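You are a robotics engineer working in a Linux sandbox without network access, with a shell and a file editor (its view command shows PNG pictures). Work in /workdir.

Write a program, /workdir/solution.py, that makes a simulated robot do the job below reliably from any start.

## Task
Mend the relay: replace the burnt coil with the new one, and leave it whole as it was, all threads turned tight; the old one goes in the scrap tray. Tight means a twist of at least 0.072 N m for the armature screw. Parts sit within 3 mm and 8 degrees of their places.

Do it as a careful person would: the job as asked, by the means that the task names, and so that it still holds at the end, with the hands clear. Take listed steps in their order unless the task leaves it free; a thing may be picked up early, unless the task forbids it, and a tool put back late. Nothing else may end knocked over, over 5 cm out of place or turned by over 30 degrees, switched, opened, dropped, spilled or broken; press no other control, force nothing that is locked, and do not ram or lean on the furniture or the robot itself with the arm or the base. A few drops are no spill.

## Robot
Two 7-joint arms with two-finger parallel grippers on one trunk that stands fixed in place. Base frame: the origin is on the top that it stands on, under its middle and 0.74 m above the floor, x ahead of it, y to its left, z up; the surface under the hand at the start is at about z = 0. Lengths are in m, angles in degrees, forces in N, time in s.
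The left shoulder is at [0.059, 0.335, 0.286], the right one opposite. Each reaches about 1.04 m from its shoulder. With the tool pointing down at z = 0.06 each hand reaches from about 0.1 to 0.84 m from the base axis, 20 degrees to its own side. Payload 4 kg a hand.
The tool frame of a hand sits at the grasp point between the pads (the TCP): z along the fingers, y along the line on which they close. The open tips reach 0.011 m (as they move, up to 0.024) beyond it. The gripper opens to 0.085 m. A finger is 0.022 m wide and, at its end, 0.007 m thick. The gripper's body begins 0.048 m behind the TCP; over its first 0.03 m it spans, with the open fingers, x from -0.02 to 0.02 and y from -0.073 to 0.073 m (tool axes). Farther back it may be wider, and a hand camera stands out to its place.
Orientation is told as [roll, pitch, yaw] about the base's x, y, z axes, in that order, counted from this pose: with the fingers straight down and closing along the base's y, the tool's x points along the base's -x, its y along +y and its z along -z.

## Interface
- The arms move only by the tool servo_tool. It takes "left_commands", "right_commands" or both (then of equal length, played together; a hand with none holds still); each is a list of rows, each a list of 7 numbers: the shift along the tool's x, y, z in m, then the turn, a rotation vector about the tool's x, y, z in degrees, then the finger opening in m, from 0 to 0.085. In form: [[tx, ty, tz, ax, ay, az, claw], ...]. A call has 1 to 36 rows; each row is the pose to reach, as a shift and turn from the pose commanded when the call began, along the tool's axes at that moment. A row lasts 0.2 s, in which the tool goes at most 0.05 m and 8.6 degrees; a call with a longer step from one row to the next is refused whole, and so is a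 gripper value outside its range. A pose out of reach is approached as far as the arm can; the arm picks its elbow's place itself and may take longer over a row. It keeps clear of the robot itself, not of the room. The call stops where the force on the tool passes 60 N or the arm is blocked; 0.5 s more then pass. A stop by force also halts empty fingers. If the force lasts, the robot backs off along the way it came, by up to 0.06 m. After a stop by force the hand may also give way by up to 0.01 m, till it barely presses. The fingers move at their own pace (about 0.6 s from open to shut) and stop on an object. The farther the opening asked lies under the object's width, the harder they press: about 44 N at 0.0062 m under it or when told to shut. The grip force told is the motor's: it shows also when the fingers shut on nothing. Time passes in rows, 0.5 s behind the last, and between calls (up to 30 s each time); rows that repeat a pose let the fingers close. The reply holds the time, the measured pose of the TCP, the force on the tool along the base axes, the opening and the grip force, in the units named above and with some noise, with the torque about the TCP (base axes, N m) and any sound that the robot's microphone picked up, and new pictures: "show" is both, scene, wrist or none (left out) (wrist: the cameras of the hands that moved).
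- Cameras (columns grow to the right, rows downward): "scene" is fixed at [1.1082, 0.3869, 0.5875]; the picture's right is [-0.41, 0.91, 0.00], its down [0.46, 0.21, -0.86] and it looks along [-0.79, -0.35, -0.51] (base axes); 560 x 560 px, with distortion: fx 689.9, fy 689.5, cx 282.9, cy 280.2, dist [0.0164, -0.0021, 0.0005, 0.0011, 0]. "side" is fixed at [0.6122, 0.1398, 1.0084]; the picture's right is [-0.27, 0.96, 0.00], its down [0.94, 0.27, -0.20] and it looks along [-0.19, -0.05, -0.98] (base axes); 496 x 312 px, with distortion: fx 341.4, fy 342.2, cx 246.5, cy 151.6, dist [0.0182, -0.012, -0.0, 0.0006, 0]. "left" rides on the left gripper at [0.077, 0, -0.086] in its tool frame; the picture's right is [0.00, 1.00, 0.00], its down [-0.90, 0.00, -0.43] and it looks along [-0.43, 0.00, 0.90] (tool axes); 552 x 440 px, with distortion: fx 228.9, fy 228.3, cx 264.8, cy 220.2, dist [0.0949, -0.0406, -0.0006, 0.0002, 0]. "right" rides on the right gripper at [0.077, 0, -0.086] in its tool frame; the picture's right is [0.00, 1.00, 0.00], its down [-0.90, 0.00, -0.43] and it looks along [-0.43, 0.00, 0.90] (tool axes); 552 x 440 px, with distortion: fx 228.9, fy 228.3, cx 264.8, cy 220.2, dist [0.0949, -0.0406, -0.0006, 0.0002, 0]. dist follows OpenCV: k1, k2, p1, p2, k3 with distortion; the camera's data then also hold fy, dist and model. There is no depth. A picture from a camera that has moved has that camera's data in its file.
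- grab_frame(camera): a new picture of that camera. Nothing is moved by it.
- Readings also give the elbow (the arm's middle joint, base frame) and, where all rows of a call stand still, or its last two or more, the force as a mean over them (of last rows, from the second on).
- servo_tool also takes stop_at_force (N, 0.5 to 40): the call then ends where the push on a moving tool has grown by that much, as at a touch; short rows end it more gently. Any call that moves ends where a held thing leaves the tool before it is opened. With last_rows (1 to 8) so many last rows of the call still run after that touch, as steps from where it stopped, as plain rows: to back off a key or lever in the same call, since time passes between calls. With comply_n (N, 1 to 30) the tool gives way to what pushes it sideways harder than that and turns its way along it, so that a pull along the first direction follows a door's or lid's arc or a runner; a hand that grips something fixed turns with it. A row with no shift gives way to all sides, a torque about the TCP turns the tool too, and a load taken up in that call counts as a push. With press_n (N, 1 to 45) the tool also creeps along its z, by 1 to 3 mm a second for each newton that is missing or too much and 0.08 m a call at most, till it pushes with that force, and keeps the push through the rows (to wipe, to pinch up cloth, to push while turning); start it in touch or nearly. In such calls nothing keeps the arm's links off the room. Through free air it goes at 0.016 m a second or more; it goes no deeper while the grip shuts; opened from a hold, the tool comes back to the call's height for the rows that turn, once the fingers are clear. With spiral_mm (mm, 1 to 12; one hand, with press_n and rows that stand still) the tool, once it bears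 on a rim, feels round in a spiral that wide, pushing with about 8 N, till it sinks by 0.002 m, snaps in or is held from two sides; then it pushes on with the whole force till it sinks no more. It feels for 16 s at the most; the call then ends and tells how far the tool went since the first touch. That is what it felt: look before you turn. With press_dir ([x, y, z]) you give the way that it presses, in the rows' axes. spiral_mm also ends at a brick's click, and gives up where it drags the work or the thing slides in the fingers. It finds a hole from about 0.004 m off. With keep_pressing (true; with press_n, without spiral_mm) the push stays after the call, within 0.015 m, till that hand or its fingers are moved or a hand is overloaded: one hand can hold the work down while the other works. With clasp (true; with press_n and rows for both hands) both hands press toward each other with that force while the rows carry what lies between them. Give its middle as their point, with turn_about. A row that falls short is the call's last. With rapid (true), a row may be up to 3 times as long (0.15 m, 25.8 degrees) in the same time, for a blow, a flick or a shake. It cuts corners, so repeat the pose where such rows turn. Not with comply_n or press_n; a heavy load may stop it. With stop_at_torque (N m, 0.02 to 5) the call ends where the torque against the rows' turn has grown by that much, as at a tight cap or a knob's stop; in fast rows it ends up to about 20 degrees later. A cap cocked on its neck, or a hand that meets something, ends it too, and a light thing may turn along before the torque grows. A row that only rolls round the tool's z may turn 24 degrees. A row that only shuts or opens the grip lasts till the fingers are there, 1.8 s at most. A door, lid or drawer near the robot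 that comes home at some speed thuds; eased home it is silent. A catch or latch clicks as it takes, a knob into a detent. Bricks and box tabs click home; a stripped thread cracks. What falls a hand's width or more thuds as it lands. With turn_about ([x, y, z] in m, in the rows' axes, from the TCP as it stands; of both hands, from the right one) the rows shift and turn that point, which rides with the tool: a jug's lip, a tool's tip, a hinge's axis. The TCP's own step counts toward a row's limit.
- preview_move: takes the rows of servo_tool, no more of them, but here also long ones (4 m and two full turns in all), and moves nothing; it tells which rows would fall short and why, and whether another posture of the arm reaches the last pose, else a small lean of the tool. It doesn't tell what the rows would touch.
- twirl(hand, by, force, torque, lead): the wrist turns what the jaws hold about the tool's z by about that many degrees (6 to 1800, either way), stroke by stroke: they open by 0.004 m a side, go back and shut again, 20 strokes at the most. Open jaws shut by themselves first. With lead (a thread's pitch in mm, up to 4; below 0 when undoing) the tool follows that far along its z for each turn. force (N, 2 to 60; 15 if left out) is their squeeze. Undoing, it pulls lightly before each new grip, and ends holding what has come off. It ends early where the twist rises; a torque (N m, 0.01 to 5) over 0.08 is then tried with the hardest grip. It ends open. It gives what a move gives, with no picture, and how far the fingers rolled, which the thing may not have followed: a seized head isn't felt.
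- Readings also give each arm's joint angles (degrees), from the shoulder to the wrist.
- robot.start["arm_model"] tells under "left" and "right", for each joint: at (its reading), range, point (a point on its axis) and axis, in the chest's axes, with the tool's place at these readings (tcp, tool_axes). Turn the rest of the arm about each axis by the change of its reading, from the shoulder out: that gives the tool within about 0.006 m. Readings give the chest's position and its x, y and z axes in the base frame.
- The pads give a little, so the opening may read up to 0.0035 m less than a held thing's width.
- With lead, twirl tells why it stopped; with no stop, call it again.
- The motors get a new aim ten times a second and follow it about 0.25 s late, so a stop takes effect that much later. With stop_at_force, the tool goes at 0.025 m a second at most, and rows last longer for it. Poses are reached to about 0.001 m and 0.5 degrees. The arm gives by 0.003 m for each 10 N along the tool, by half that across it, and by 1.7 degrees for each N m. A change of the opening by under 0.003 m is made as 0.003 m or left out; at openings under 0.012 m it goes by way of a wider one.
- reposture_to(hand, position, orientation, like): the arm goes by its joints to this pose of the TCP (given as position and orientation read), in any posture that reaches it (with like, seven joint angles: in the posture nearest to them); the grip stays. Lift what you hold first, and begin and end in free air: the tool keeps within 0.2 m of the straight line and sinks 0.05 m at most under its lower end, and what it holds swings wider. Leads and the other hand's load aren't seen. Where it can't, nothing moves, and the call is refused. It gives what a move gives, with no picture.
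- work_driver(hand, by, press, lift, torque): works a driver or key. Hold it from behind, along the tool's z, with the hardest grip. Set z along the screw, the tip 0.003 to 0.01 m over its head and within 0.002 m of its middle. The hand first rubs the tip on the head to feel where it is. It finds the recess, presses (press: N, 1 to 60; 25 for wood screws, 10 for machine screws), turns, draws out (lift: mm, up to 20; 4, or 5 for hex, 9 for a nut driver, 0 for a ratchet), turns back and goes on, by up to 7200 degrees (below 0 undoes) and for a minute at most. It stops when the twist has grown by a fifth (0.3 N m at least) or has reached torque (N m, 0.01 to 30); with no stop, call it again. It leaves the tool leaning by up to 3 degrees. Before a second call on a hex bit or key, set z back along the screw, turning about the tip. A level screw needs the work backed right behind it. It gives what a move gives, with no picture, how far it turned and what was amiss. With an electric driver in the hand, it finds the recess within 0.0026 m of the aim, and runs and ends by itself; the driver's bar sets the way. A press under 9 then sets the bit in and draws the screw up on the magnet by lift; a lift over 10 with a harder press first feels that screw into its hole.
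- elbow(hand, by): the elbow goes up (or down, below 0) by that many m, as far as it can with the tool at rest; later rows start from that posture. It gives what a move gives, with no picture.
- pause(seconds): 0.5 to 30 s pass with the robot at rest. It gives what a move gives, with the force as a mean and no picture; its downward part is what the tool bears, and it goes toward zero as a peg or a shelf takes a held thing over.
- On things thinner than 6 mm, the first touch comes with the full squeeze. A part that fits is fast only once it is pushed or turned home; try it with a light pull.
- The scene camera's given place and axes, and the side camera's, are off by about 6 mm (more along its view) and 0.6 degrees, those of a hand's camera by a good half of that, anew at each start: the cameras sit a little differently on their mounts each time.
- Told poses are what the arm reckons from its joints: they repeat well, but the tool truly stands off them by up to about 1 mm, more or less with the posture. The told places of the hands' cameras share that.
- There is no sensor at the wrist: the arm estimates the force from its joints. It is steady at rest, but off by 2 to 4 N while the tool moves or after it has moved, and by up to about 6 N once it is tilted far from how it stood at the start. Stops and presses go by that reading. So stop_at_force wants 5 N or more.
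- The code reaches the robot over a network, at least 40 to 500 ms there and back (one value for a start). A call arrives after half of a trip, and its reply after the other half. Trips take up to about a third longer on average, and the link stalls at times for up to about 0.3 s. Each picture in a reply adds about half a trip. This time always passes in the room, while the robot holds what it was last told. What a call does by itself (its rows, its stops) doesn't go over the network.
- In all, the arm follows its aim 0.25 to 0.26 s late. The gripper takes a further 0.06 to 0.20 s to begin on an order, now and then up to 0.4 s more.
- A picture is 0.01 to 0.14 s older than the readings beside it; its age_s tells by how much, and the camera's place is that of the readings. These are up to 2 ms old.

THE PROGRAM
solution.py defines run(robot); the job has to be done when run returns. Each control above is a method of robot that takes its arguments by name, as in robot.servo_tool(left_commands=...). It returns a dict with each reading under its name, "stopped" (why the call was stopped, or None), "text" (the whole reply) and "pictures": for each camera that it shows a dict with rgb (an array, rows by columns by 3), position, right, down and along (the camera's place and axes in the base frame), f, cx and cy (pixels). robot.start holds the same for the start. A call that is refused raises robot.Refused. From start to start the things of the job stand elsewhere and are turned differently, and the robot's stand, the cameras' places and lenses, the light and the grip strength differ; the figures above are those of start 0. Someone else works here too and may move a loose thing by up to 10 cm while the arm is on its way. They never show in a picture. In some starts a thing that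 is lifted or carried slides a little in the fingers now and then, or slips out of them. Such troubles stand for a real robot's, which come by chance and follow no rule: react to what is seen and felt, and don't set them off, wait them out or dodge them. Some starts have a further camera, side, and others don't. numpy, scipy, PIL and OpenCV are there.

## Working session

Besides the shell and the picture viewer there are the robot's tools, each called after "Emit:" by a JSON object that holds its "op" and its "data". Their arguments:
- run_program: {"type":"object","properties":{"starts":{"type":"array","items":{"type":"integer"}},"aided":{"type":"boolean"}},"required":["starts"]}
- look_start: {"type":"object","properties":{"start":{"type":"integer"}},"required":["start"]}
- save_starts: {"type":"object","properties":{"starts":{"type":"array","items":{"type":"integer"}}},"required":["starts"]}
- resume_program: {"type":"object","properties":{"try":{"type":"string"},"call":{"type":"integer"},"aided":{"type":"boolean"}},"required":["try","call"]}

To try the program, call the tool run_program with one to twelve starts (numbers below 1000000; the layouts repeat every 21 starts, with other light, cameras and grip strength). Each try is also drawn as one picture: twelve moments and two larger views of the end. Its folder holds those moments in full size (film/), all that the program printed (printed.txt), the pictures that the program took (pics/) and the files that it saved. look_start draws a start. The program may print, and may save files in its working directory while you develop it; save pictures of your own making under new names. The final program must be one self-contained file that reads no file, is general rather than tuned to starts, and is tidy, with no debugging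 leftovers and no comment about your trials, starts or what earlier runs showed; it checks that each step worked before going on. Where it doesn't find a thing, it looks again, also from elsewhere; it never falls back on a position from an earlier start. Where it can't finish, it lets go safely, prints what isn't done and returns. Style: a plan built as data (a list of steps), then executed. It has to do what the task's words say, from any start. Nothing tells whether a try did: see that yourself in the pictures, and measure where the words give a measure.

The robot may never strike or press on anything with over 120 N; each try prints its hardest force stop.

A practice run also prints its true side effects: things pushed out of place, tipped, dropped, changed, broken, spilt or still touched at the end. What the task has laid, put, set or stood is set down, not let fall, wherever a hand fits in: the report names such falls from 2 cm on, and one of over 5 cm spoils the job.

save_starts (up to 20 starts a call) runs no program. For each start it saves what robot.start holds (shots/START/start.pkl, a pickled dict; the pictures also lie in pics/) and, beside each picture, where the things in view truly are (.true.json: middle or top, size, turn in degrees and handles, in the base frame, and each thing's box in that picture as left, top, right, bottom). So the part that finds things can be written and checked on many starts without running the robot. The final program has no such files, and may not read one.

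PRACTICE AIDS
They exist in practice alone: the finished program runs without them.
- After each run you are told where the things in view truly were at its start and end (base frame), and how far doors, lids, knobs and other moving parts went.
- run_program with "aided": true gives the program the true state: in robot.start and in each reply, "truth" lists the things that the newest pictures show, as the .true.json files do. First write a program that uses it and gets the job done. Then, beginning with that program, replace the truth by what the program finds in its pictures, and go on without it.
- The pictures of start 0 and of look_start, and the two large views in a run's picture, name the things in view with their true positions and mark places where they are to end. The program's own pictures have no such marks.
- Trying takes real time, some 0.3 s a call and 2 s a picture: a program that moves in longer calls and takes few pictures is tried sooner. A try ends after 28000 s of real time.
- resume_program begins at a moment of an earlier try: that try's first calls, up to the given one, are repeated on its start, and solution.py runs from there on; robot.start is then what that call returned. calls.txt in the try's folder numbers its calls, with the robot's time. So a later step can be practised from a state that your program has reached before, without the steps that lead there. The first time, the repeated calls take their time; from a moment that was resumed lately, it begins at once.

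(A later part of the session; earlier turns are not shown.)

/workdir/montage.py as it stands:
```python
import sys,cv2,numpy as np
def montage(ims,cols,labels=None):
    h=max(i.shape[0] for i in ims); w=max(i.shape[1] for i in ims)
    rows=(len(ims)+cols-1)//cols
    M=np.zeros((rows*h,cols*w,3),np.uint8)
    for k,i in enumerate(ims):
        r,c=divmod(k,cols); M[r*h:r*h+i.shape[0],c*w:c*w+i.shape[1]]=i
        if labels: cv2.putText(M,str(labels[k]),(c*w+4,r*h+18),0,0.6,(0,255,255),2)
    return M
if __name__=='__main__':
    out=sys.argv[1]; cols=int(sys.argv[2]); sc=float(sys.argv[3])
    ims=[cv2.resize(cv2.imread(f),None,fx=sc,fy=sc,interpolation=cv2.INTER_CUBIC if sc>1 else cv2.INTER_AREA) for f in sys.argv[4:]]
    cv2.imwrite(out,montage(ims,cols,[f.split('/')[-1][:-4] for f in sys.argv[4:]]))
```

View /workdir/m.png

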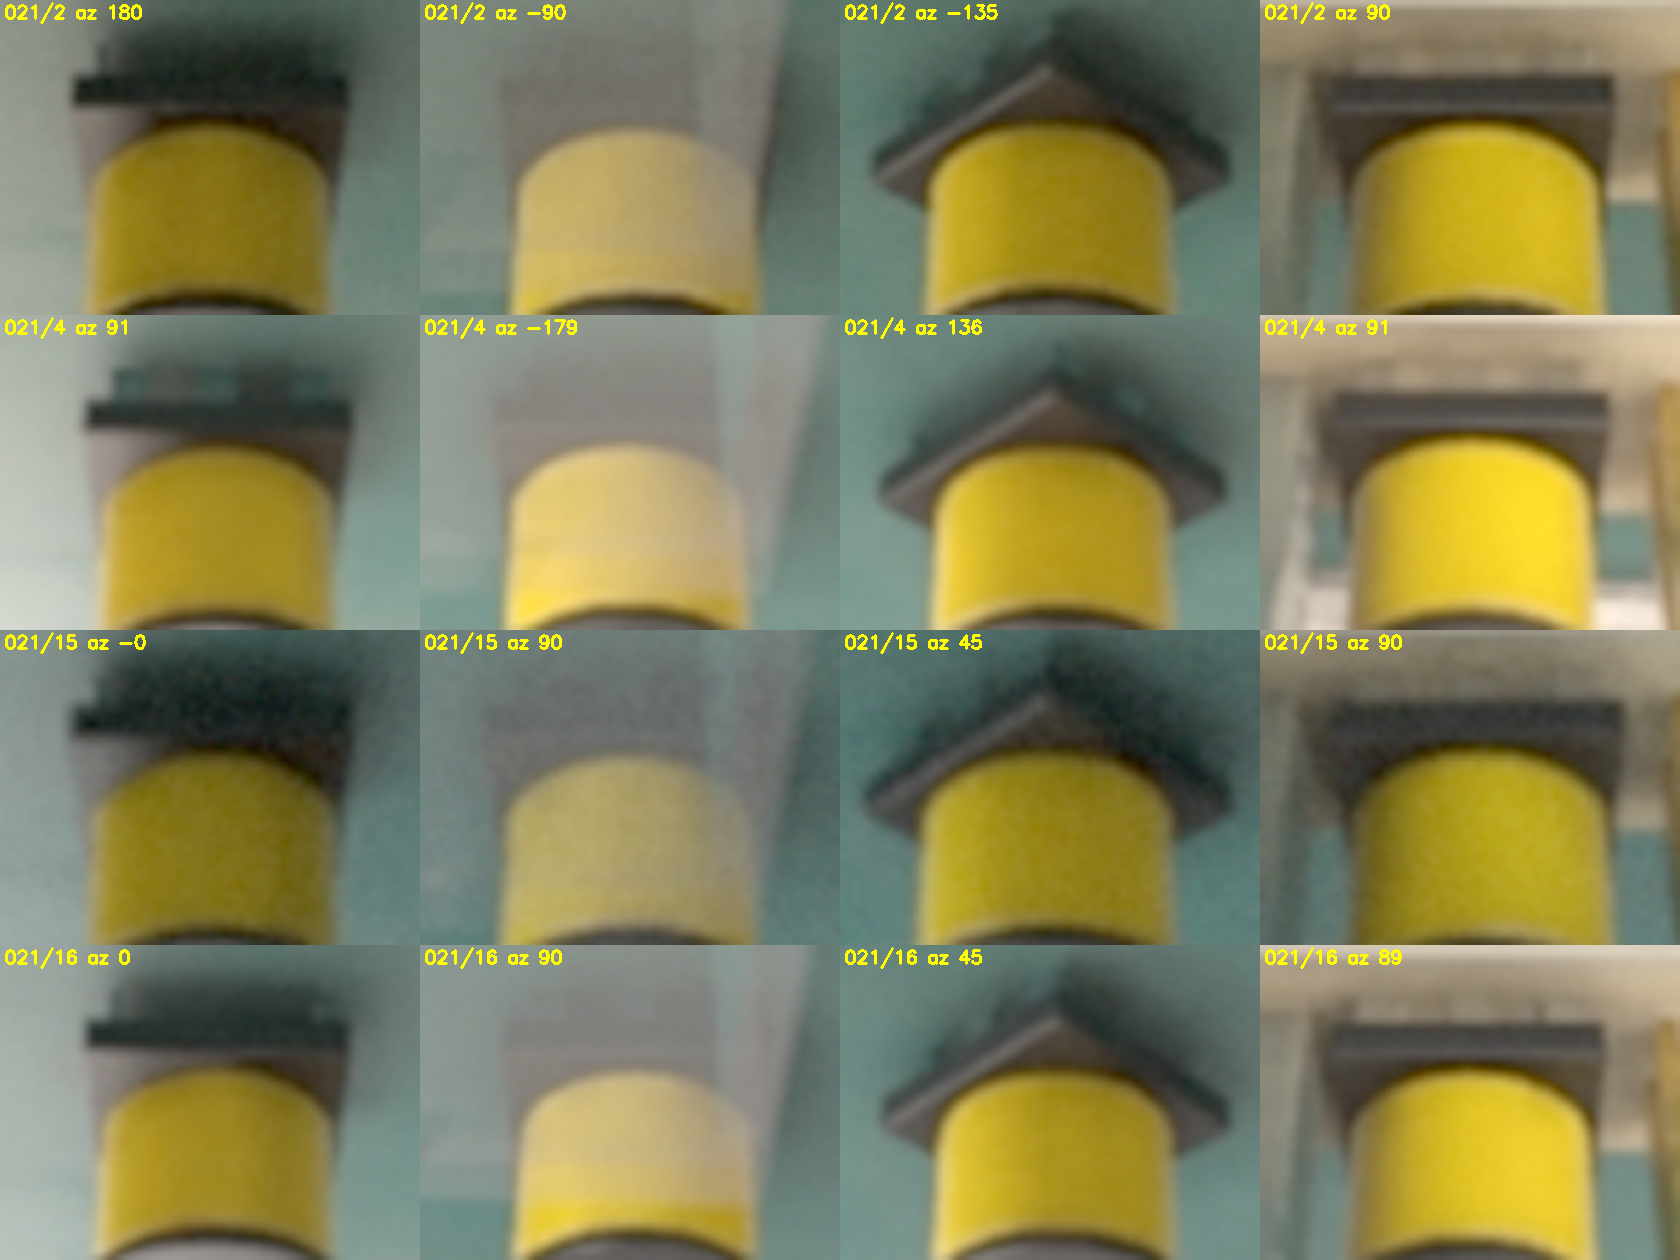

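```bash
cd /workdir; cat dev/m_shape.py dev/m_view.py dev/m_parts.py
```

```text
# ---------------------------------------------------------------- shapes (given in mm, kept in m)

class Box:
    def __init__(self, x, y, z, colour=None):
        self.low, self.high = np.array([x, y, z], float).T / 1000
        self.colour = colour

    def edges(self, eye, gap):
        """Points on the edges that face the eye, and the edges' directions."""
        points, ways = [], []
        for a, b, c in ((0, 1, 2), (1, 2, 0), (2, 0, 1)):
            count = int((self.high[a] - self.low[a]) / gap + 0.3)
            for i, u in ((-1, self.low[b]), (1, self.high[b])):
                for j, w in ((-1, self.low[c]), (1, self.high[c])):
                    if self.colour == 'clear' or i * (eye[b] - u) > 0 or j * (eye[c] - w) > 0:
                        p = np.zeros((count, 3))
                        p[:, a], p[:, b], p[:, c] = spread(self.low[a], self.high[a], count), u, w
                        points.append(p)
                        ways.append(np.tile(np.eye(3)[a], (count, 1)))
        return np.vstack(points or [np.zeros((0, 3))]), np.vstack(ways or [np.zeros((0, 3))])

    def skin(self, gap):
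        ticks = [np.r_[a, spread(a, b, max(1, int((b - a) / gap))), b] for a, b in zip(self.low, self.high)]
        grid = np.stack(np.meshgrid(*ticks), -1).reshape(-1, 3)
        return grid[((grid == self.low) | (grid == self.high)).sum(1) == 1]

    def hides(self, points, eye):
        way = eye - points + 1e-12
        a, b = (self.low + 2e-5 - points) / way, (self.high - 2e-5 - points) / way
        return np.maximum(np.minimum(a, b).max(1), 0) < np.minimum(np.maximum(a, b).min(1), 1)


class Round:
    """A cylinder or cone along z; rims tells which of its two ends show as a line."""

    def __init__(self, radius, z, colour=None, at=(0, 0), rims=(True, True)):
        self.radius, self.z, self.at = np.ones(2) * radius / 1000, vec(*z) / 1000, vec(*at) / 1000
        self.colour, self.rims = colour, rims

    def ring(self, radius, z, gap):
        angle = np.linspace(0, 2 * np.pi, max(6, int(2 * np.pi * radius / gap)), endpoint=False)
        out = np.c_[np.cos(angle), np.sin(angle), 0 * angle]
        return vec(*self.at, z) + radius * out, np.cross((0, 0, 1), out)

    def edges(self, eye, gap):
        parts = [self.ring(r, z, gap) for r, z, shown in zip(self.radius, self.z, self.rims) if shown]
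        side = eye[:2] - self.at
        slope = (self.radius[1] - self.radius[0]) / (self.z[1] - self.z[0])
        graze = (self.radius[0] + slope * (eye[2] - self.z[0])) / max(norm(side), 1e-9)
        for sign in (-1, 1) if abs(graze) < 0.9 else ():
            angle = math.atan2(side[1], side[0]) + sign * math.acos(graze)
            a, b = np.c_[self.at + np.outer(self.radius, (math.cos(angle), math.sin(angle))), self.z]
            u = spread(0, 1, int(norm(b - a) / gap + 0.3))
            parts.append((a + np.outer(u, b - a), np.tile((b - a) / norm(b - a), (len(u), 1))))
        return tuple(np.vstack([np.zeros((0, 3))] + [part[i] for part in parts]) for i in (0, 1))

    def skin(self, gap):
        u = spread(0, 1, max(1, int((self.z[1] - self.z[0]) / gap)))
        rings = list(zip(np.interp(u, (0, 1), self.radius), np.interp(u, (0, 1), self.z)))
        rings += [(0.65 * r, z) for r, z in zip(self.radius, self.z)]
        return np.vstack([self.ring(r, z, gap)[0] for r, z in rings])

    def hides(self, points, eye):
        way, q = eye - points + 1e-12, points[:, :2] - self.at
        slope = (self.radius[1] - self.radius[0]) / (self.z[1] - self.z[0])
        r, dr = self.radius[0] - 2e-5 + slope * (points[:, 2] - self.z[0]), slope * way[:, 2]
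        u, v = ((z - points[:, 2]) / way[:, 2] for z in self.z + (2e-5, -2e-5))
        first, last = np.maximum(np.minimum(u, v), 0), np.minimum(np.maximum(u, v), 1)
        a = (way[:, :2] ** 2).sum(1) - dr * dr
        b = (q * way[:, :2]).sum(1) - r * dr
        c = (q * q).sum(1) - r * r
        nearest = np.clip(-b / np.where(abs(a) < 1e-12, 1e-12, a), first, last)
        return (first < last) & np.any([a * t * t + 2 * b * t + c < 0 for t in (first, nearest, last)], 0)


def spread(low, high, count):
    return low + (high - low) * (np.arange(count) + 1) / (count + 1)


def hidden(solids, points, eye):
    return np.any([np.zeros(len(points), bool)] + [s.hides(points, eye) for s in solids if s.colour != 'clear'], 0)


def fingers(width):
    """What of the gripper may be in its camera's way."""
    half, tip = 500 * width, 22 - 14 * (width / 0.085) ** 2
    solids = [Box((-40, 30), (-45, 45), (-80, -50))]
    for s in (-1, 1):
        solids.append(Box((-12, 12), sorted((s * (half - 0.3), s * (half + 10))), (tip - 40, tip + 1)))
        solids.append(Box((-21, 21), sorted((s * (half + 1), s * 75)), (-70, tip - 33)))
    return solids


# ---------------------------------------------------------------- pictures

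class View:
    """A picture of a hand's camera."""

    def __init__(self, picture, hand):
        self.hand, self.tool, self.fingers = hand, hand.pose, fingers(hand.width)
        self.rgb = picture['rgb'].astype(np.float32)
        self.soft = np.sqrt(self.rgb + 4)
        self.size = vec(*self.rgb.shape[1::-1])
        self.focal = vec(picture['f'], picture.get('fy', picture['f']))
        self.middle = vec(picture['cx'], picture['cy'])
        self.distortion = vec(*picture.get('dist', [0] * 5))

    @property
    def pose(self):
        return self.tool @ self.hand.mount

    def pixels(self, points):
        """Where points given in the camera's axes show."""
        depth = np.maximum(points[..., 2], 1e-3)
        x, y = points[..., 0] / depth, points[..., 1] / depth
        r = np.minimum(x * x + y * y, 2.5)
        k1, k2, p1, p2, k3 = self.distortion
        gain = 1 + r * (k1 + r * (k2 + r * k3))
        return np.stack([x * gain + 2 * p1 * x * y + p2 * (r + 2 * x * x),
                         y * gain + p1 * (r + 2 * y * y) + 2 * p2 * x * y], -1) * self.focal + self.middle

    def project(self, points):
        return self.pixels(apply(inv(self.pose), points))

    def on_level(self, pixels, height):
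        """Where the rays of these pixels meet a level plane."""
        matrix = np.array([[self.focal[0], 0, self.middle[0]], [0, self.focal[1], self.middle[1]], [0, 0, 1]])
        q = cv2.undistortPoints(np.array(pixels, float).reshape(-1, 1, 2), matrix, self.distortion)[:, 0]
        rays = np.c_[q, np.ones(len(q))] @ self.pose[:3, :3].T
        return self.pose[:3, 3] + rays * (height - self.pose[2, 3]) / np.minimum(rays[:, 2:], -1e-3)

    def sees(self, points):
        """Which of these points are in the picture and not behind the fingers."""
        uv = self.project(points)
        inside = ((uv > 5) & (uv < self.size - 5)).all(1)
        return inside & ~hidden(self.fingers, apply(inv(self.tool), points), self.hand.mount[:3, 3])

    def visible(self, solids, pose, points, others):
        shown = self.sees(apply(pose, points))
        for blockers, place in [(solids, pose), *others]:
            to_local = inv(place)
            shown &= ~hidden(blockers, apply(to_local @ pose, points), apply(to_local, self.pose[:3, 3]))
        return shown

    def outline(self, solids, pose, spacing, others=()):
        """Visible edge points of a shape, so many pixels apart, and the edges' normals in the picture."""
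        eye = apply(inv(pose), self.pose[:3, 3])
        parts = [s.edges(eye, spacing * max(norm(eye), 0.1) / self.focal[0]) for s in solids]
        points, ways = (np.vstack([part[i] for part in parts]) for i in (0, 1))
        along = self.project(apply(pose, points + 1e-3 * ways)) - self.project(apply(pose, points))
        length = np.linalg.norm(along, axis=1)
        keep = self.visible(solids, pose, points, others) & (length > 0.3e-3 * self.focal[0] / max(norm(eye), 0.2))
        return points[keep], along[keep, ::-1] * (1, -1) / length[keep, None]

    def nearest_edges(self, pixels, normals, reach):
        """Offset along each normal to the likeliest edge, and that edge's strength."""
        steps = np.arange(-reach - 1.5, reach + 1.51, 0.5)
        across = normals[:, None, None] * steps[:, None, None]
        along = (normals[:, ::-1] * (1, -1))[:, None, None] * vec(-1.5, 0, 1.5)[:, None]
        profile = sample(self.soft, pixels[:, None, None] + across + along, cv2.INTER_CUBIC).mean(2)
        slope = np.linalg.norm(profile[:, 3:] - profile[:, :-3], axis=2)
        steps = (steps[3:] + steps[:-3]) / 2
        peaks = slope[:, 1:-1] * ((slope[:, 1:-1] >= slope[:, :-2]) & (slope[:, 1:-1] > slope[:, 2:]))
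        best = np.argmax(np.sqrt(peaks) * np.exp(-0.25 * (steps[1:-1] / (0.6 * reach)) ** 2), 1)
        rows = np.arange(len(best))
        a, b, c = (slope[rows, best + i] for i in range(3))
        return steps[best + 1] + np.clip(0.25 * (a - c) / np.minimum(a - 2 * b + c, -1e-6), -0.5, 0.5), peaks[rows, best]


def sample(image, pixels, method=cv2.INTER_LINEAR):
    rows = pixels.astype(np.float32).reshape(len(pixels), -1, 2)
    found = cv2.remap(image, rows, None, method, borderMode=cv2.BORDER_REPLICATE)
    return found.reshape(*pixels.shape[:-1], -1)


def nudge(x):
    return frame(x[:3], rot(*x[3:6]))


def fit_edges(solids, views, arrange, spread_, reaches=(4, 3, 2, 1.5, 1.5), faint=1.0, others=()):
    """Fit parameters, a priori zero within spread_, so that the shape's edges lie on those in the pictures.

    arrange(x, view) gives the shape's pose as that view has it. Returns the parameters and the
    share of the edge points that found an edge.
    """
    spread_ = vec(*spread_)
    x, free, share = 0 * spread_, np.flatnonzero(spread_), 0.0
    for reach in reaches:
        offsets, strengths, slopes = [], [], []
        for view in views:
            points, normals = view.outline(solids, arrange(x, view), 4, others)
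            if not len(points):
                continue
            pixels = view.project(apply(arrange(x, view), points))
            offset, strength = view.nearest_edges(pixels, normals, reach)
            moved = [view.project(apply(arrange(x + 1e-3 * spread_ * (np.arange(len(x)) == i), view), points))
                     for i in free]
            slopes.append(((np.array(moved) - pixels) * normals).sum(2).T * 1e3)
            offsets.append(offset)
            strengths.append(strength)
        if not offsets:
            return x, 0.0
        offset, strength, J = np.concatenate(offsets), np.concatenate(strengths), np.vstack(slopes)
        step = np.zeros(len(free))
        for _ in range(6):
            weight = np.minimum(strength / faint, 1) / (1 + ((offset - J @ step) / (0.3 * reach)) ** 2) ** 2
            step = np.linalg.solve(J.T @ (weight[:, None] * J) + np.eye(len(free)),
                                   J.T @ (weight * offset) - x[free] / spread_[free])
        x[free] += step * spread_[free]
        share = np.mean((abs(offset - J @ step) < 0.8) & (strength > 0.3 * faint))
    return x, share


# ---------------------------------------------------------------- the parts (mm)
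NO_RIMS = (False, False)
PADS = [box for s in (-1, 1) for box in (Box((9.8, 9.8), sorted((s * 44.65, s * 50)), (-28.4, 8.5)),
                                         Box((-9.6, -9.6), (s * 42, s * 42), (-28.4, 8.5)),
                                         Box((-9.6, 9.8), (s * 42, s * 42), (8.5, 8.5)))]
BASE = [Box((-80, 80), (-55.1, 55.1), (6.8, 6.8), 'pale'), Box((-47, 47), (-31.2, 31.2), (6.8, 25.7), 'dark'),
        Box((-40.3, 40.3), (-24.5, 24.5), (25.7, 30.7))]
TOP=[Box((-33.9,37),(-11.1,11.1),(80,80)),Box((-4.6,20.4),(-11,11),(80,90),'red'),Round(17,(32,74),at=(6,0),rims=(False,False)),Box((-35,-15),(-13,13),(30,77))]
BLADE = [Round((3, 1.2), (-6, 0), 'dark', rims=(False, True)), Round(3, (-15.4, -6), 'dark', rims=NO_RIMS),
         Round(2.8, (-101, -15.4), rims=(False, True))]
HANDLE = [Round((13.3, 11), (-106, -101.5), 'red', rims=(False, True)),
          Round((12.7, 13.3), (-127, -106), 'red', rims=(True, False)),
          Round((16.5, 12.7), (-160, -127), 'dark', rims=NO_RIMS),
          Round(16.5, (-187.7, -160), 'dark', rims=(True, False)),
          Round((13, 16.5), (-202, -187.7), 'red', rims=(True, False))]
```

```bash
cd /workdir; cat dev/a_log.py dev/a_job.py dev/lab.py dev/data.py; cat py
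```

```text
# ---- development only: logging and truth
import pickle
np.set_printoptions(precision=4,suppress=True,linewidth=220)
class Link(Link):
    def __init__(s,robot):
        super().__init__(robot); s.truth={}; s.n=0; s.calls=0; s.rest={}; s.held={}; s.tag=''; s.note(robot.start); s.elb=0
    def call(s,name,**k):
        try: rep=super().call(name,**k)
        except s.robot.Refused as e:
            s.log('REFUSED',name,str(e)[:200]); raise
        s.calls+=1; s.note(rep); s.elb=min(s.elb,rep['right_elbow'][1])
        odd=[l for l in rep['text'].split('\n') if l.strip() and not l.startswith(('left_','right_','chest','time_s','stopped in','picture','truth')) and not any(w in l for w in('joints allow','hardest press','stops so far'))]
        if odd and name!='reposture_to' or any('heard' in l for l in odd): s.log('TEXT',[l[:160] for l in odd])
        if name=='reposture_to':
            d=np.array(rep[k['hand']+'_joint angles'])-k['like']
            if abs(d).max()>5: s.log('POSTURE',k['hand'],d.round(0),odd)
        return rep
    def log(s,*a): print(f"[{s.calls} t{s.readings['time_s']:.0f} {s.tag}]",*a,flush=True)
    def note(s,rep):
        t=rep.get('truth') or []
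        if isinstance(t,dict): t=t['things']
        for x in t:
            if 'centre' not in x: continue
            n=x['name']; s.truth[n]=x; c=vec(*x['centre'])
            if n in s.held:
                h=s.held[n]; R=s.readings; o=apply(inv(frame(R[h+'_position'],facing(*R[h+'_orientation']))),c)
                old=s.rest.get((n,h))
                if old is None or np.abs(o-old).max()>.002:
                    s.log('INHAND' if old is None else 'SLIDE',n,h,(o*1e3).round(1),'' if old is None else ((o-old)*1e3).round(1),'yaw',x['yaw'],'tilt',x['tilt'],'z',c[2]); s.rest[n,h]=o
                s.rest.pop(n,None)
            else:
                s.rest.pop((n,'left'),None); s.rest.pop((n,'right'),None); old=s.rest.get(n)
                if old is None or np.abs(c-old).max()>.004:
                    if old is not None and n!='armature screw': s.log('MOVED',n,old,'->',c,'yaw',x['yaw'],'tilt',x['tilt'])
                    s.rest[n]=c
    def save(s,name,side,pic):
        pic=dict(pic); s.n+=1; pic['rgb']=cv2.imencode('.png',pic['rgb'])[1]
        pickle.dump(dict(pic=pic,side=side,last={k:v for k,v in s.readings.items() if k not in('pictures','text','truth')},truth=dict(s.truth)),open(f'S_{s.n:03d}_{name}.pkl','wb'))
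CAMERA_MOUNT=frame((.077,0,-.086),Rotation.from_matrix(np.array([[0,1,0],[-.903,0,-.43],[-.43,0,.903]]).T).as_matrix())
class View:
    def __init__(s,pic,hand): s.pic=pic
class Hand(Hand):
    def see(s,name,*goals):
        v=s.look(*goals); s.link.save(name,s.side,v.pic)
    def say(s,*a): s.link.log(*a,s.side,s.read('position'),s.read('orientation'),'F',s.read('wrist_force'),'w',s.width,'q',np.round(s.read('joint angles')).astype(int))
DRV,COV,ARM,OLD,NEW='cross screwdriver','relay cover','relay armature','burnt coil','coil'
SHORT={DRV:'drv',COV:'cov',ARM:'arm',OLD:'old',NEW:'new'}
class Job:
    def __init__(s,robot):
        s.k=Link(robot); s.L=Hand(s.k,'left'); s.R=Hand(s.k,'right'); s.T=s.k.truth; s.home=None
    def tc(s,n): return vec(*s.T[n]['centre'])
    def tt(s,*ns):
        for n in ns: t=s.T[n]; s.k.log('TRUE',n,t['centre'],t['yaw'],t['tilt'])
    def rel(s,x,y,z): return s.c+vec(x,y,z)
    def survey(s):
        L,R=s.L,s.R; s.c=s.tc(COV)*[1,1,0]
        s.park=down((.42,-.29,.42),180)
        R.rise(.40); R.travel(s.park); R.say('park')
        L.travel(down((.32,s.c[1]+.06,.32))); L.see('survey_near')
        L.see('survey_far',down((s.c[0]+.1,s.c[1]+.06,.28),10,-15))
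        s.calib(L,'cal')
        s.spots={COV:s.rel(.07,.2,0),ARM:s.rel(.0,.1,0),NEW:s.rel(-.05,.18,0)}
    def calposes(s,h):
        t=s.rel(0,0,.04)
        return [h.aimed(t,d,h.leaning(t,lean,roll)) for roll,lean,d in[(150,10,.27),(60,5,.2),(-30,15,.2),(-120,5,.2),(-120,20,.28)]]
    def calib(s,h,name):
        for i,G in enumerate(s.calposes(h)):
            if i==0: h.travel(G)
            h.see(f'{name}{i}',G)
    def take(s,name,G,opening,width,lift,h=None,above=.05):
        h=h or s.L; h.opening=opening; n=SHORT[name]; seen=s.tc(name) if s.seen is None else s.seen
        h.see('pre_'+n,G@shift(z=-above))
        if norm(s.tc(name)-seen)>.004: raise Retry('moved before')
        rep=h.send([shift(z=(above-.001)*i/12) for i in range(1,13)],stop_at_force=8)
        if rep['stopped']: h.say('descent stopped'); h.slide(.05,.02); raise Retry('touch')
        h.settle(G); h.see('at_'+n)
        if norm(s.tc(name)-seen)>.004: h.slide(.05,.02); raise Retry('moved late')
        h.grip(0); h.say('grip '+n)
        if abs(h.width-width)>.004: h.grip(opening); h.slide(.06,.02); raise Retry('width')
        h.hold=h.width; s.k.held[name]=h.side; h.see('grip_'+n)
        rep=h.slide(.01,.002)
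        h.see('held_'+n,shift(z=lift)@G)
    def put(s,name,G,opening,h=None,over=.012,back=.06):
        h=h or s.L; h.see('low_'+SHORT[name],shift(z=over)@G); h.settle(shift(z=over)@G)
        rep=h.slide(-over-.012,.001,stop_at_force=5); h.say('down',(h.pose[2,3]-G[2,3]).round(4),bool(rep['stopped']))
        s.k.held.pop(name,None); h.grip(opening); h.see('put_'+SHORT[name],h.pose@shift(z=-back)); s.tt(name)
    def retry(s,f,name):
        for i in range(3):
            try: return f()
            except Retry as e:
                s.k.log('RETRY',e); s.L.say(''); s.R.say('')
                if s.L.hold or s.R.hold: raise Stuck('holding')
                s.k.held.clear()
                for h in(s.L,s.R): h.opening=.085; h.see('lost_'+h.side); h.rise(.22)
                s.R.rise(.3); s.R.travel(s.park)
                s.L.travel(down(s.rel(-.05,.08,.3))); s.L.see('lost')
                s.tt(name,'armature screw'); p=s.tc(name)
                if p[2]<-.01: raise Stuck('fell off')
                if isinstance(e,Slipped) and p[0]>.3:
                    for j,y in enumerate((90,180)): s.L.see(f'lost{j}',s.L.aimed(p,.24,facing(0,0,y)))
                if name!=DRV and s.T[name]['tilt']>20: raise Stuck('tipped '+name)
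        raise Stuck(name)
    def cover_off(s):
        L=s.L; s.seen=s.tc(COV); G=down(s.seen+[0,0,.015],wrap(s.T[COV]['yaw'],180)+180)
        L.travel(at_height(G,.2)); s.take(COV,G,.085,.055,.075 if s.seen[2]>.05 else .02)
        P=down(s.spots[COV]+[0,0,.051],180); L.move(at_height(P,L.pose[2,3])); s.put(COV,P,.085)
        L.see('parked_cov',at_height(P,.2))
    def poses(s):
        give=frame((.35,s.c[1]+.15,.15),rot(0,0,8)@rot(45,0,0)@facing(0,0,90))
        R2=give[:3,:3]@rot(0,-3.3,0); d=R2[:,0]; z=R2[:,2]
        return give,frame(give[:3,3]+.0125*give[:3,2]-.047*d,np.array([np.cross(d,z),-z,d]).T)
    def stand_by(s):
        s.L.rise(.2); s.L.travel(down((.48,s.c[1]+.33,.3),180))
    def fetch(s):
        L,R=s.L,s.R; L.opening=.05; s.stand_by(); R.opening=.085
        if s.home is None: s.calib(R,'rcal')
        t=s.T[DRV]; s.seen=s.tc(DRV); yaw=t['yaw']
        G=down(s.seen*[1,1,0]+rot(0,0,yaw)@vec(-.019,0,.026),yaw+180)
        if s.home is None: s.home=G
        R.travel(at_height(G,.2)); R.see('drv_far'); R.say('over driver')
        s.take(DRV,G,.06,.028,.07,R)
        give,take=s.poses()
        R.rise(.15); R.travel(give); R.settle(give); R.see('give'); R.say('give')
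        o=apply(inv(R.pose),s.tc(DRV))-[.019,0,.0105]
        if norm(o)>.002: take=frame(give[:3,:3]@o)@take
        L.travel(take@shift(z=-.1)); L.see('pre_take',take@shift(z=-.07)); L.say('pre take')
        L.move(take@shift(z=-.01),step=.02); L.move(take,step=.005,rest=1); L.settle(take); R.check_hold(); L.grip(0); L.say('taken'); L.hold=L.width
        s.k.held[DRV]='left'; R.grip(.06)
        R.see('tip0',give@shift(z=-.07),give@shift(.06,0,-.07)); L.see('ltip')
        for a in(90,-90):
            L.move(*([take] if a<0 else []),take@turn(z=a),rest=2); R.see(f'tip{a}')
        R.move(give@shift(0,0,-.14)); R.rise(.33); R.travel(s.park)
    def give_back(s):
        L,R=s.L,s.R; give,take=s.poses()
        L.slide(.04,.01); L.see('ltip_after')
        o=apply(inv(L.pose),s.tc(DRV)); t2=take@shift(z=.168-o[2]-.1023)
        L.travel(shift(z=.06)@t2); L.move(t2,rest=1); L.settle(t2); L.say('offer')
        R.opening=.06; R.travel(at_height(give@shift(z=-.14),.33)); R.see('pre_back',give@shift(z=-.14),give@shift(z=-.07))
        R.move(give@shift(z=-.01),step=.02); R.move(give,step=.005,rest=1); R.settle(give); L.check_hold(); R.grip(0); R.hold=R.width; R.say('back')
        s.k.held[DRV]='right'; L.grip(.05); L.move(t2@shift(z=-.1),step=.03); s.stand_by()
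        R.see('back'); R.travel(at_height(s.home,.15)); s.put(DRV,s.home,.06,R)
        R.see('laid',at_height(s.home,.2)); R.travel(down((.36,-.08,.36),180)); R.travel(s.park)
    def strokes(s,sign,count):
        L=s.L; S='armature screw'; xy=s.rel(-.025,0,0); y0=60 if sign<0 else 240; good=0; k=0
        tries=[(0,0),(1,0),(-1,0),(0,1),(0,-1),(2,0),(-2,0),(0,2),(0,-2)]; tip=vec(0,0,.168)
        def at(z,yaw): return down(xy+[0,0,z],yaw)@frame(-tip)
        L.move(shift(z=.07)@L.pose); L.travel(at(.15,y0)); L.see('over',at(.105,y0))
        for i in range(count+8):
            top=s.T[S]['foot_top_z'][1]; o=apply(inv(L.pose),s.tc(DRV))
            if abs(o[2]+.1023-tip[2])>.0015: tip[2]=o[2]+.1023
            tip[:2]=vec(*tries[k])*1e-3
            G=at(top+.004,y0); L.move(G,step=.01,rest=1); e0=apply(L.pose,tip)-apply(G,tip); L.settle(G,tip); e1=apply(L.pose,tip)-apply(G,tip)
            if i in(0,1,7,12): L.see(f'hover{i}')
            a0=s.T[S]['yaw']; kw=dict(stop_at_torque=.3) if sign>0 else {}; t0=L.read('wrist_torque')[2]
            rep=L.send([STILL]*5+[turn(z=sign*179.9*j/22) for j in range(1,23)],press_n=6,turn_about=tip.tolist(),**kw)
            ze=apply(L.pose,tip); d=(-sign*(s.T[S]['yaw']-a0))%360
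            s.k.log(f'stroke {i} k{k} e',(e0*1e3).round(1),(e1*1e3).round(1),f'L{tip[2]:.4f} end',((ze-xy)*1e3).round(1),'d',d,'top',s.T[S]['foot_top_z'][1],'F',L.read('wrist_force'),'Tz',t0,L.read('wrist_torque')[2],(rep['stopped'] or '')[:90])
            if rep['stopped']:
                s.k.call('pause',seconds=.6); s.k.log('tight',L.read('wrist_torque'),heading(L.pose)); s.tt(S); L.see('tight'); L.slide(.012,.003); return
            if i in(0,1,12): L.see(f'seated{i}')
            if 60<d<300: good+=1
            else: k=(k+1)%9
            L.slide(.008,.003)
            if good>=count: return
            L.send([turn(z=-sign*179.9*j/9) for j in range(1,10)]+[turn(z=-sign*179.9)])
        raise Stuck('strokes')
    def undo(s):
        s.fetch(); s.strokes(-1,15); s.give_back()
    def tighten(s):
        s.fetch(); s.strokes(1,20); s.give_back()
    def armature_off(s):
        L=s.L; s.seen=s.tc(ARM); yaw=wrap(s.T[ARM]['yaw']-180)
        G=down(s.seen*[1,1,0]+rot(0,0,yaw)@vec(.006,0,s.T[ARM]['foot_top_z'][0]+.0255),yaw)
        L.opening=.085; L.travel(at_height(G,.2)); L.see('loose')
        s.take(ARM,G,.045,.022,.022)
        P=down(s.spots[ARM]+[0,0,.0255],20); L.move(at_height(P,L.pose[2,3])); s.put(ARM,P,.045); s.tt('armature screw')
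    def burnt_out(s):
        L=s.L; s.seen=s.tc(OLD); L.rise(.17)
        G=down(s.seen+[0,0,.019],180); L.travel(at_height(G,.18)); L.see('bare'); s.take(OLD,G,.055,.034,.062 if s.seen[2]>.045 else .1)
        t=s.tc('scrap tray'); yaw=wrap(s.T['scrap tray']['yaw'],180); p=t+rot(0,0,yaw)@vec(.015,0,0)
        L.move(down(s.rel(-.09,0,.134),180)); L.see('over_tray',down((p[0],p[1],.13),yaw+180)); L.say('tray')
        s.put(OLD,down((p[0],p[1],.044),yaw+180),.05,back=.1); L.see('in_tray',at_height(L.pose,.22))
    def stage(s):
        L=s.L; s.seen=k=s.tc(NEW); L.opening=.085
        r=k[:2]-[.059,.335]; far=norm(r); pitch=-float(np.clip((far-.64)*190,0,45)); yaw=math.degrees(math.atan2(r[1],r[0]))
        R=facing(0,pitch,yaw); L.rise(.2)
        if pitch>-8: R=facing(0,0,0)
        else: R=R@rot(0,0,180)
        G=frame(k+[0,0,.012],R)@shift(z=-.006); s.tt(NEW); s.k.log('pitch',pitch,yaw)
        L.travel(shift(z=.03)@G@shift(z=-.14)); L.see('new_far'); L.say('far')
        s.take(NEW,G,.06,.034,.04)
        H=inv(frame(s.tc(NEW)-[0,0,.021],rot(0,0,wrap(s.T[NEW]['yaw'],90))))@L.pose
        P=frame(s.spots[NEW])@H
        L.move(at_height(L.pose,.13),at_height(P,.13)); L.say('stage'); s.put(NEW,P,.06)
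    def coil_in(s):
        L=s.L; s.seen=k=s.tc(NEW); y=wrap(s.T[NEW]['yaw'],90); L.opening=.085; L.rise(.17)
        for i,(a,p,d) in enumerate([(90,-33,.18),(135,-33,.18),(180,-33,.18)]):
            G=L.aimed(k,d,facing(0,p,y+a))
            if i==0: L.travel(shift(z=.06)@G)
            L.see(f'tabs{i}',G)
        y=wrap(s.T[NEW]['yaw'],180)+180; L.rise(.15)
        G=down(k+[0,0,.005],y); L.travel(at_height(G,.15)); s.take(NEW,G,.06,.036,.03)
        P=down(s.rel(.006,0,.058),180)
        L.see('new_over',at_height(L.pose,.12),shift(z=.062)@P); s.tt(NEW)
        G=shift(z=.048)@P; L.move(G,step=.01,rest=1); L.settle(G,(0,0,.026))
        for i in range(2):
            rep=L.slide(-.028,.001,stop_at_force=6); L.say('insert',bool(rep['stopped'])); s.tt(NEW)
            if rep['stopped']: break
        if L.pose[2,3]>P[2,3]+.003:
            rep=L.send([STILL]*3,press_n=8,spiral_mm=4); L.say('spiral',rep['stopped']); s.tt(NEW)
        s.k.held.pop(NEW); L.grip(.055); L.slide(.08,.02); s.tt(NEW); L.opening=.085
        L.see('new_seated'); L.see('new_side',L.aimed(s.rel(.006,.018,.035),.17,facing(0,-25,270)))
        L.rise(.17)
    def inhand(s,name,nominal):
        o=apply(inv(s.L.pose),s.tc(name))-nominal
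        return shift(-o[0]*(abs(o[0])>.0015),0,-o[2]*(abs(o[2])>.0015))
    def armature_on(s):
        L=s.L; s.seen=s.tc(ARM); yaw=wrap(s.T[ARM]['yaw']-180)
        G=down(s.seen*[1,1,0]+rot(0,0,yaw)@vec(.006,0,.0255),yaw)
        L.travel(at_height(G,.17)); L.see('arm_far')
        s.take(ARM,G,.045,.022,.1)
        P=down(s.rel(.008,0,.1025)); L.see('arm_over',shift(z=.023)@P)
        s.put(ARM,P@s.inhand(ARM,[.006,0,.019]),.045); s.tt('armature screw')
    def cover_on(s):
        L=s.L; s.seen=s.tc(COV); L.opening=.085
        G=down(s.seen+[0,0,.015],wrap(s.T[COV]['yaw'],180)+180)
        L.travel(at_height(G,.2)); L.see('cov_far')
        s.take(COV,G,.085,.055,.104)
        P=down(s.rel(0,0,.075),180); L.see('cov_over',shift(z=.08)@P); P=P@s.inhand(COV,[0,0,.015])
        G=shift(z=.014)@P; L.move(G,step=.008,rest=1); L.settle(G,(0,0,.05)); L.see('cov_low')
        rep=L.slide(-.02,.001,stop_at_force=6); L.say('cover touch',bool(rep['stopped'])); s.tt(COV)
        for f in(15,30,45):
            rep=L.send([STILL]*5,press_n=f); L.say('press',f); s.tt(COV)
        s.k.held.pop(COV); L.grip(.085); L.slide(.1,.02); L.see('done'); s.tt(COV,NEW,ARM,'armature screw',OLD,DRV)
PLAN=[('survey',COV),('cover_off',COV),('undo',DRV),('armature_off',ARM),('burnt_out',OLD),('stage',NEW),('coil_in',NEW),('armature_on',ARM),('tighten',DRV),('cover_on',COV)]
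def run(robot):
    j=Job(robot)
    try:
        for step,name in PLAN:
            j.k.tag=step; j.retry(getattr(j,step),name)
    except (Stuck,Retry) as e: print('STUCK',e)
    print('END',j.k.calls,j.k.readings['time_s'],'elbow',j.k.elb)
import sys,glob,pickle,time,os
sys.path.insert(0,'/workdir/dev')
from data import *
for m in os.environ.get('MODS','geom shape view parts').split():
    exec(compile(open(f'/workdir/dev/m_{m}.py').read(),f'/workdir/dev/m_{m}.py','exec'))
np.set_printoptions(precision=2,suppress=True,linewidth=200)
NOM=frame((.077,0,-.086),Rotation.from_matrix(np.array([[0,1,0],[-.903,0,-.43],[-.43,0,.903]]).T).as_matrix())
class FH:
    def __init__(s,side): s.side=side; s.mount=NOM.copy(); s.balance=None
class Run:
    def __init__(s,name,cal=True):
        s.name=name.replace('/','_start'); s.h={k:FH(k) for k in('left','right')}; s.relay={}
        f=f'/workdir/runs/{s.name}/cal.pkl'
        if cal and os.path.exists(f):
            for k,(M,P) in pickle.load(open(f,'rb')).items(): s.h[k].mount=M; s.relay[k]=P
    def views(s,pat): return [s.load(f) for f in files(s.name,pat)]
    def view(s,pat,i=0): return s.load(files(s.name,pat)[i])
    def load(s,f):
        d=raw(f); h=s.h[d['side']]; L=d['last']; h.pose=frame(L[h.side+'_position'],facing(*L[h.side+'_orientation'])); h.width=L[h.side+'_gripper_width']
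        v=View(d['pic'],h); v.truth=d.get('truth'); v.last=L; v.name=d['name']; v.poses={k:frame(L[k+'_position'],facing(*L[k+'_orientation'])) for k in s.h}; v.extra=d; return v
def show(items,cols=3,W=560,fn='/workdir/m.png',dot=18,gamma=.75):
    ims=[];L=[]
    for v,uvs,box in items:
        if box is None:
            a=np.vstack(uvs); a=np.clip(a,0,v.size); c=(a.min(0)+a.max(0))/2; r=(a.max(0)-a.min(0)).max()/2+10
            box=[int(max(0,c[0]-r)),int(max(0,c[1]-r)),int(c[0]+r),int(c[1]+r)]
        x0,y0,x1,y1=box; im=v.rgb[y0:y1,x0:x1,::-1]; k=W/max(im.shape[:2])
        im=cv2.resize(im,None,fx=k,fy=k,interpolation=cv2.INTER_CUBIC); im=(255*(np.clip(im,0,255)/255.)**gamma).astype(np.uint8).copy()
        for uv,col in zip(uvs,[(0,255,0),(255,0,255),(255,255,0),(0,0,255)]):
            for u in uv: cv2.circle(im,(int(((u[0]-x0+.5)*k-.5)*16),int(((u[1]-y0+.5)*k-.5)*16)),dot,col,-1,cv2.LINE_AA,4)
        ims.append(im);L.append(v.name)
    cv2.imwrite(fn,montage(ims,cols,L))
def ov(v,sol,P,sp=3,others=()): return v.project(apply(P,v.outline(sol,P,sp,others)[0]))
def tc(v,n): return vec(*v.truth[n]['centre'])
DRV,COV,ARM,OLD,NEW='cross screwdriver','relay cover','relay armature','burnt coil','coil'
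R21=[f'021/{n}' for n in(0,2,4,9,11,15,16,17)]
def joint(groups,geo0,gsig,reaches=(3,2.5,2,1.5,1.5,1.5),faint=1.,gap=.003):
    """groups: list of (sig, fn(g,x)->[(view,solids,pose,others)]); returns geometry and per-group parameters"""
    names=list(geo0); g0=np.array([geo0[k] for k in names],float); g=g0.copy(); gs=np.array([gsig.get(k,gsig.get('*',1)) for k in names],float)
    X=[np.zeros(len(s)) for s,_ in groups]; ng=len(g)
    class G:
        def __init__(s,g): s.__dict__.update(zip(names,g))
    def pts(v,sol,P,eye):
        E=[s.edges(eye,gap) for s in sol]; return np.vstack([e[0] for e in E]),np.vstack([e[1] for e in E])
    for reach in reaches:
        B=[]
        for (sig,fn),x in zip(groups,X):
            sig=np.array(sig,float); K=[]; r=[]; st=[]
            for v,sol,P,oth in fn(G(g),x):
                eye=apply(inv(P),v.pose[:3,3]); p,t=pts(v,sol,P,eye); uv=v.project(apply(P,p)); a=v.project(apply(P,p+1e-3*t))-uv; l=np.linalg.norm(a,axis=1)
                if oth is None: ok=l>.2
                else: ok=v.visible(sol,P,p,oth)&(l>.25)
                n=a[ok,::-1]*(1,-1)/l[ok,None]; K.append((ok,uv[ok],n,eye))
                if ok.any(): o,s_=v.nearest_edges(uv[ok],n,reach); r.append(o); st.append(s_)
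            r=np.concatenate(r); st=np.concatenate(st); J=[]
            for i in range(ng+len(x)):
                for h in(1e-3,-1e-3):
                    gg=g.copy(); xx=x.copy()
                    if i<ng: gg[i]+=h*gs[i]
                    else: xx[i-ng]+=h*sig[i-ng]
                    d=[]
                    for (v,sol,P,oth),(ok,uv,n,eye) in zip(fn(G(gg),xx),K):
                        p=pts(v,sol,P,eye)[0]
                        if len(p)!=len(ok): d=None; break
                        d.append(((v.project(apply(P,p[ok]))-uv)*n).sum(1))
                    if d is not None: break
                J.append(np.concatenate(d)/h if d is not None else 0*r)
            B.append((r,st,np.array(J).T,sig))
        N=ng+sum(len(x) for x in X); z=np.zeros(N)
        for it in range(6):
            H=np.eye(N); b=np.zeros(N); b[:ng]=-(g-g0)/np.maximum(gs,1e-9); o=ng; res=[]
            for (r,st,J,sig),x in zip(B,X):
                ix=np.r_[:ng,o:o+len(x)]; e=r-J@z[ix]; w=np.minimum(st/faint,1)/(1+(e/(.3*reach))**2)**2; res.append((abs(e)<.8)&(st>.3*faint))
                H[np.ix_(ix,ix)]+=J.T@(w[:,None]*J); b[ix]+=J.T@(w*r); b[o:o+len(x)]-=x/np.maximum(sig,1e-12); o+=len(x)
            z=np.linalg.solve(H,b)
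        g+=z[:ng]*gs; o=ng
        for (r,st,J,sig),x in zip(B,X): x+=z[o:o+len(x)]*sig; o+=len(x)
    print('share',np.round([np.mean(a) for a in res],2)); print({k:round(float(a),2) for k,a in zip(names,g)})
    return G(g),X
import glob,pickle,sys,cv2,numpy as np
sys.path.insert(0,'/workdir')
from montage import montage
def files(run,pat='*'): return sorted(glob.glob(f'/workdir/runs/{run}/S_*_{pat}.pkl'))
def raw(f):
    d=pickle.load(open(f,'rb')); d['pic']['rgb']=cv2.imdecode(d['pic']['rgb'],1); d['name']=f.split('/')[-2].replace('_start','/')+' '+f.split('/')[-1][2:-4]; return d
def sheet(fs,cols=3,box=None,k=1,fn='/workdir/m.png'):
    ims=[];L=[]
    for f in fs:
        d=raw(f); im=d['pic']['rgb'][...,::-1]
        if box: im=im[box[1]:box[3],box[0]:box[2]]
        im=cv2.resize(im,None,fx=k,fy=k,interpolation=cv2.INTER_CUBIC); ims.append((255*(im/255.)**.8).astype(np.uint8)); L.append(d['name'])
    cv2.imwrite(fn,montage(ims,cols,L))
if __name__=='__main__':
    fs=[]
    for a in sys.argv[2:]:
        r,p=a.split(':')[:2]; i=int((a.split(':')+[0])[2]); fs.append(files(r.replace('/','_start'),p)[i])
    sheet(fs,int(sys.argv[1]))
#!/bin/bash
PYTHONPATH=/workdir/dev:$PYTHONPATH exec python "$@"
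```

```bash
cd /workdir; python dev/data.py 4 021/0:survey_near 021/0:survey_far 021/2:survey_near 021/2:survey_far 021/9:survey_near 021/9:survey_far 021/15:survey_near 021/15:survey_far 021/16:survey_near 021/16:survey_far 021/17:survey_near 021/17:survey_far; cp m.png m1.png; cat /tmp/cal2.py | head -60; ls /tmp/*.py
```

```text
from lab import *
def relay(g): return [Box((-g.ax,g.ax),(-g.ay,g.ay),(g.az,g.az)),Box((-g.bx,g.bx),(-g.by,g.by),(g.az,g.bz)),Box((-g.px,g.px),(-g.py,g.py),(g.bz,g.pz)),Box((g.m0,g.m1),(-g.my,g.my),(g.mz,g.mz)),Box((g.k0,g.k1),(-g.ky,g.ky),(g.mz,g.kz))]
def pads(g):
    out=[]
    for s in(-1,1):
        out+=[Box((g.a,g.a),sorted((s*g.h1,s*g.h2)),(g.z0,g.z1)),Box((g.b,g.b),(s*g.h,s*g.h),(g.z0,g.z1)),Box((g.b,g.a),(s*g.h,s*g.h),(g.z1,g.z1))]
    return out
geo=dict(ax=80,ay=55,az=6,bx=47,by=31.4,bz=24,px=40,py=24.4,pz=30.5,m0=-33,m1=37,my=11,mz=80,k0=-4,k1=20,ky=11,kz=90,a=10.2,b=-11,h=42.6,h1=43.3,h2=48.6,z0=-29.3,z1=7.8)
groups=[];info=[]
for n in R21:
    r=Run(n)
    for side,pat in(('left','cal?'),('right','rcal?')):
        V=r.views(pat); P=r.relay[side]; h=r.h[side]; P=flat(*P[:3,3],0); A=inv(NOM)@h.mount; A=np.r_[A[:3,3],rotvec(A)]
        def fn(g,x,V=V,P=P,h=h,A=A):
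            h.mount=NOM@nudge(A+x[6:]); Q=P@nudge(x[:6])
            return [(v,relay(g),Q,[(TOP[2:],Q)]) for v in V]+[(v,pads(g),v.tool,None) for v in V[::2]]
        groups.append(([.005,.005,.002,.05,.05,2,.004,.004,.004,.6,.6,.6],fn)); info.append((r,side,P,A,V))
g,X=joint(groups,geo,{'*':.5,'kz':.01,'mz':.01,'a':1.5,'z0':1.5,'z1':1.5,'ax':.02},(3,3,2,2,1.5,1.5,1.5),gap=.005)
items=[];outs={}
for (r,side,P,A,V),x,(s,fn) in zip(info,X,groups):
    S=fn(g,x); Q=S[0][2]; h=r.h[side]; c=tc(V[0],OLD)-[.006,0,.053]
    print(r.name,side,'relay',(Q[:3,3]-c)*1e3,rotvec(Q),'mount',(h.mount-NOM)[:3,3]*1e3,rotvec(inv(NOM)@h.mount)); outs.setdefault(r.name,{})[side]=(h.mount,Q)
for k,o in outs.items(): pickle.dump(o,open(f'/workdir/runs/{k}/cal.pkl','wb'))
/tmp/cal.py
/tmp/cal2.py
/tmp/chk.py
/tmp/drv.py
/tmp/g1.py
/tmp/g2.py
/tmp/ho.py
/tmp/parts.py
/tmp/t.py
/tmp/tip.py
```

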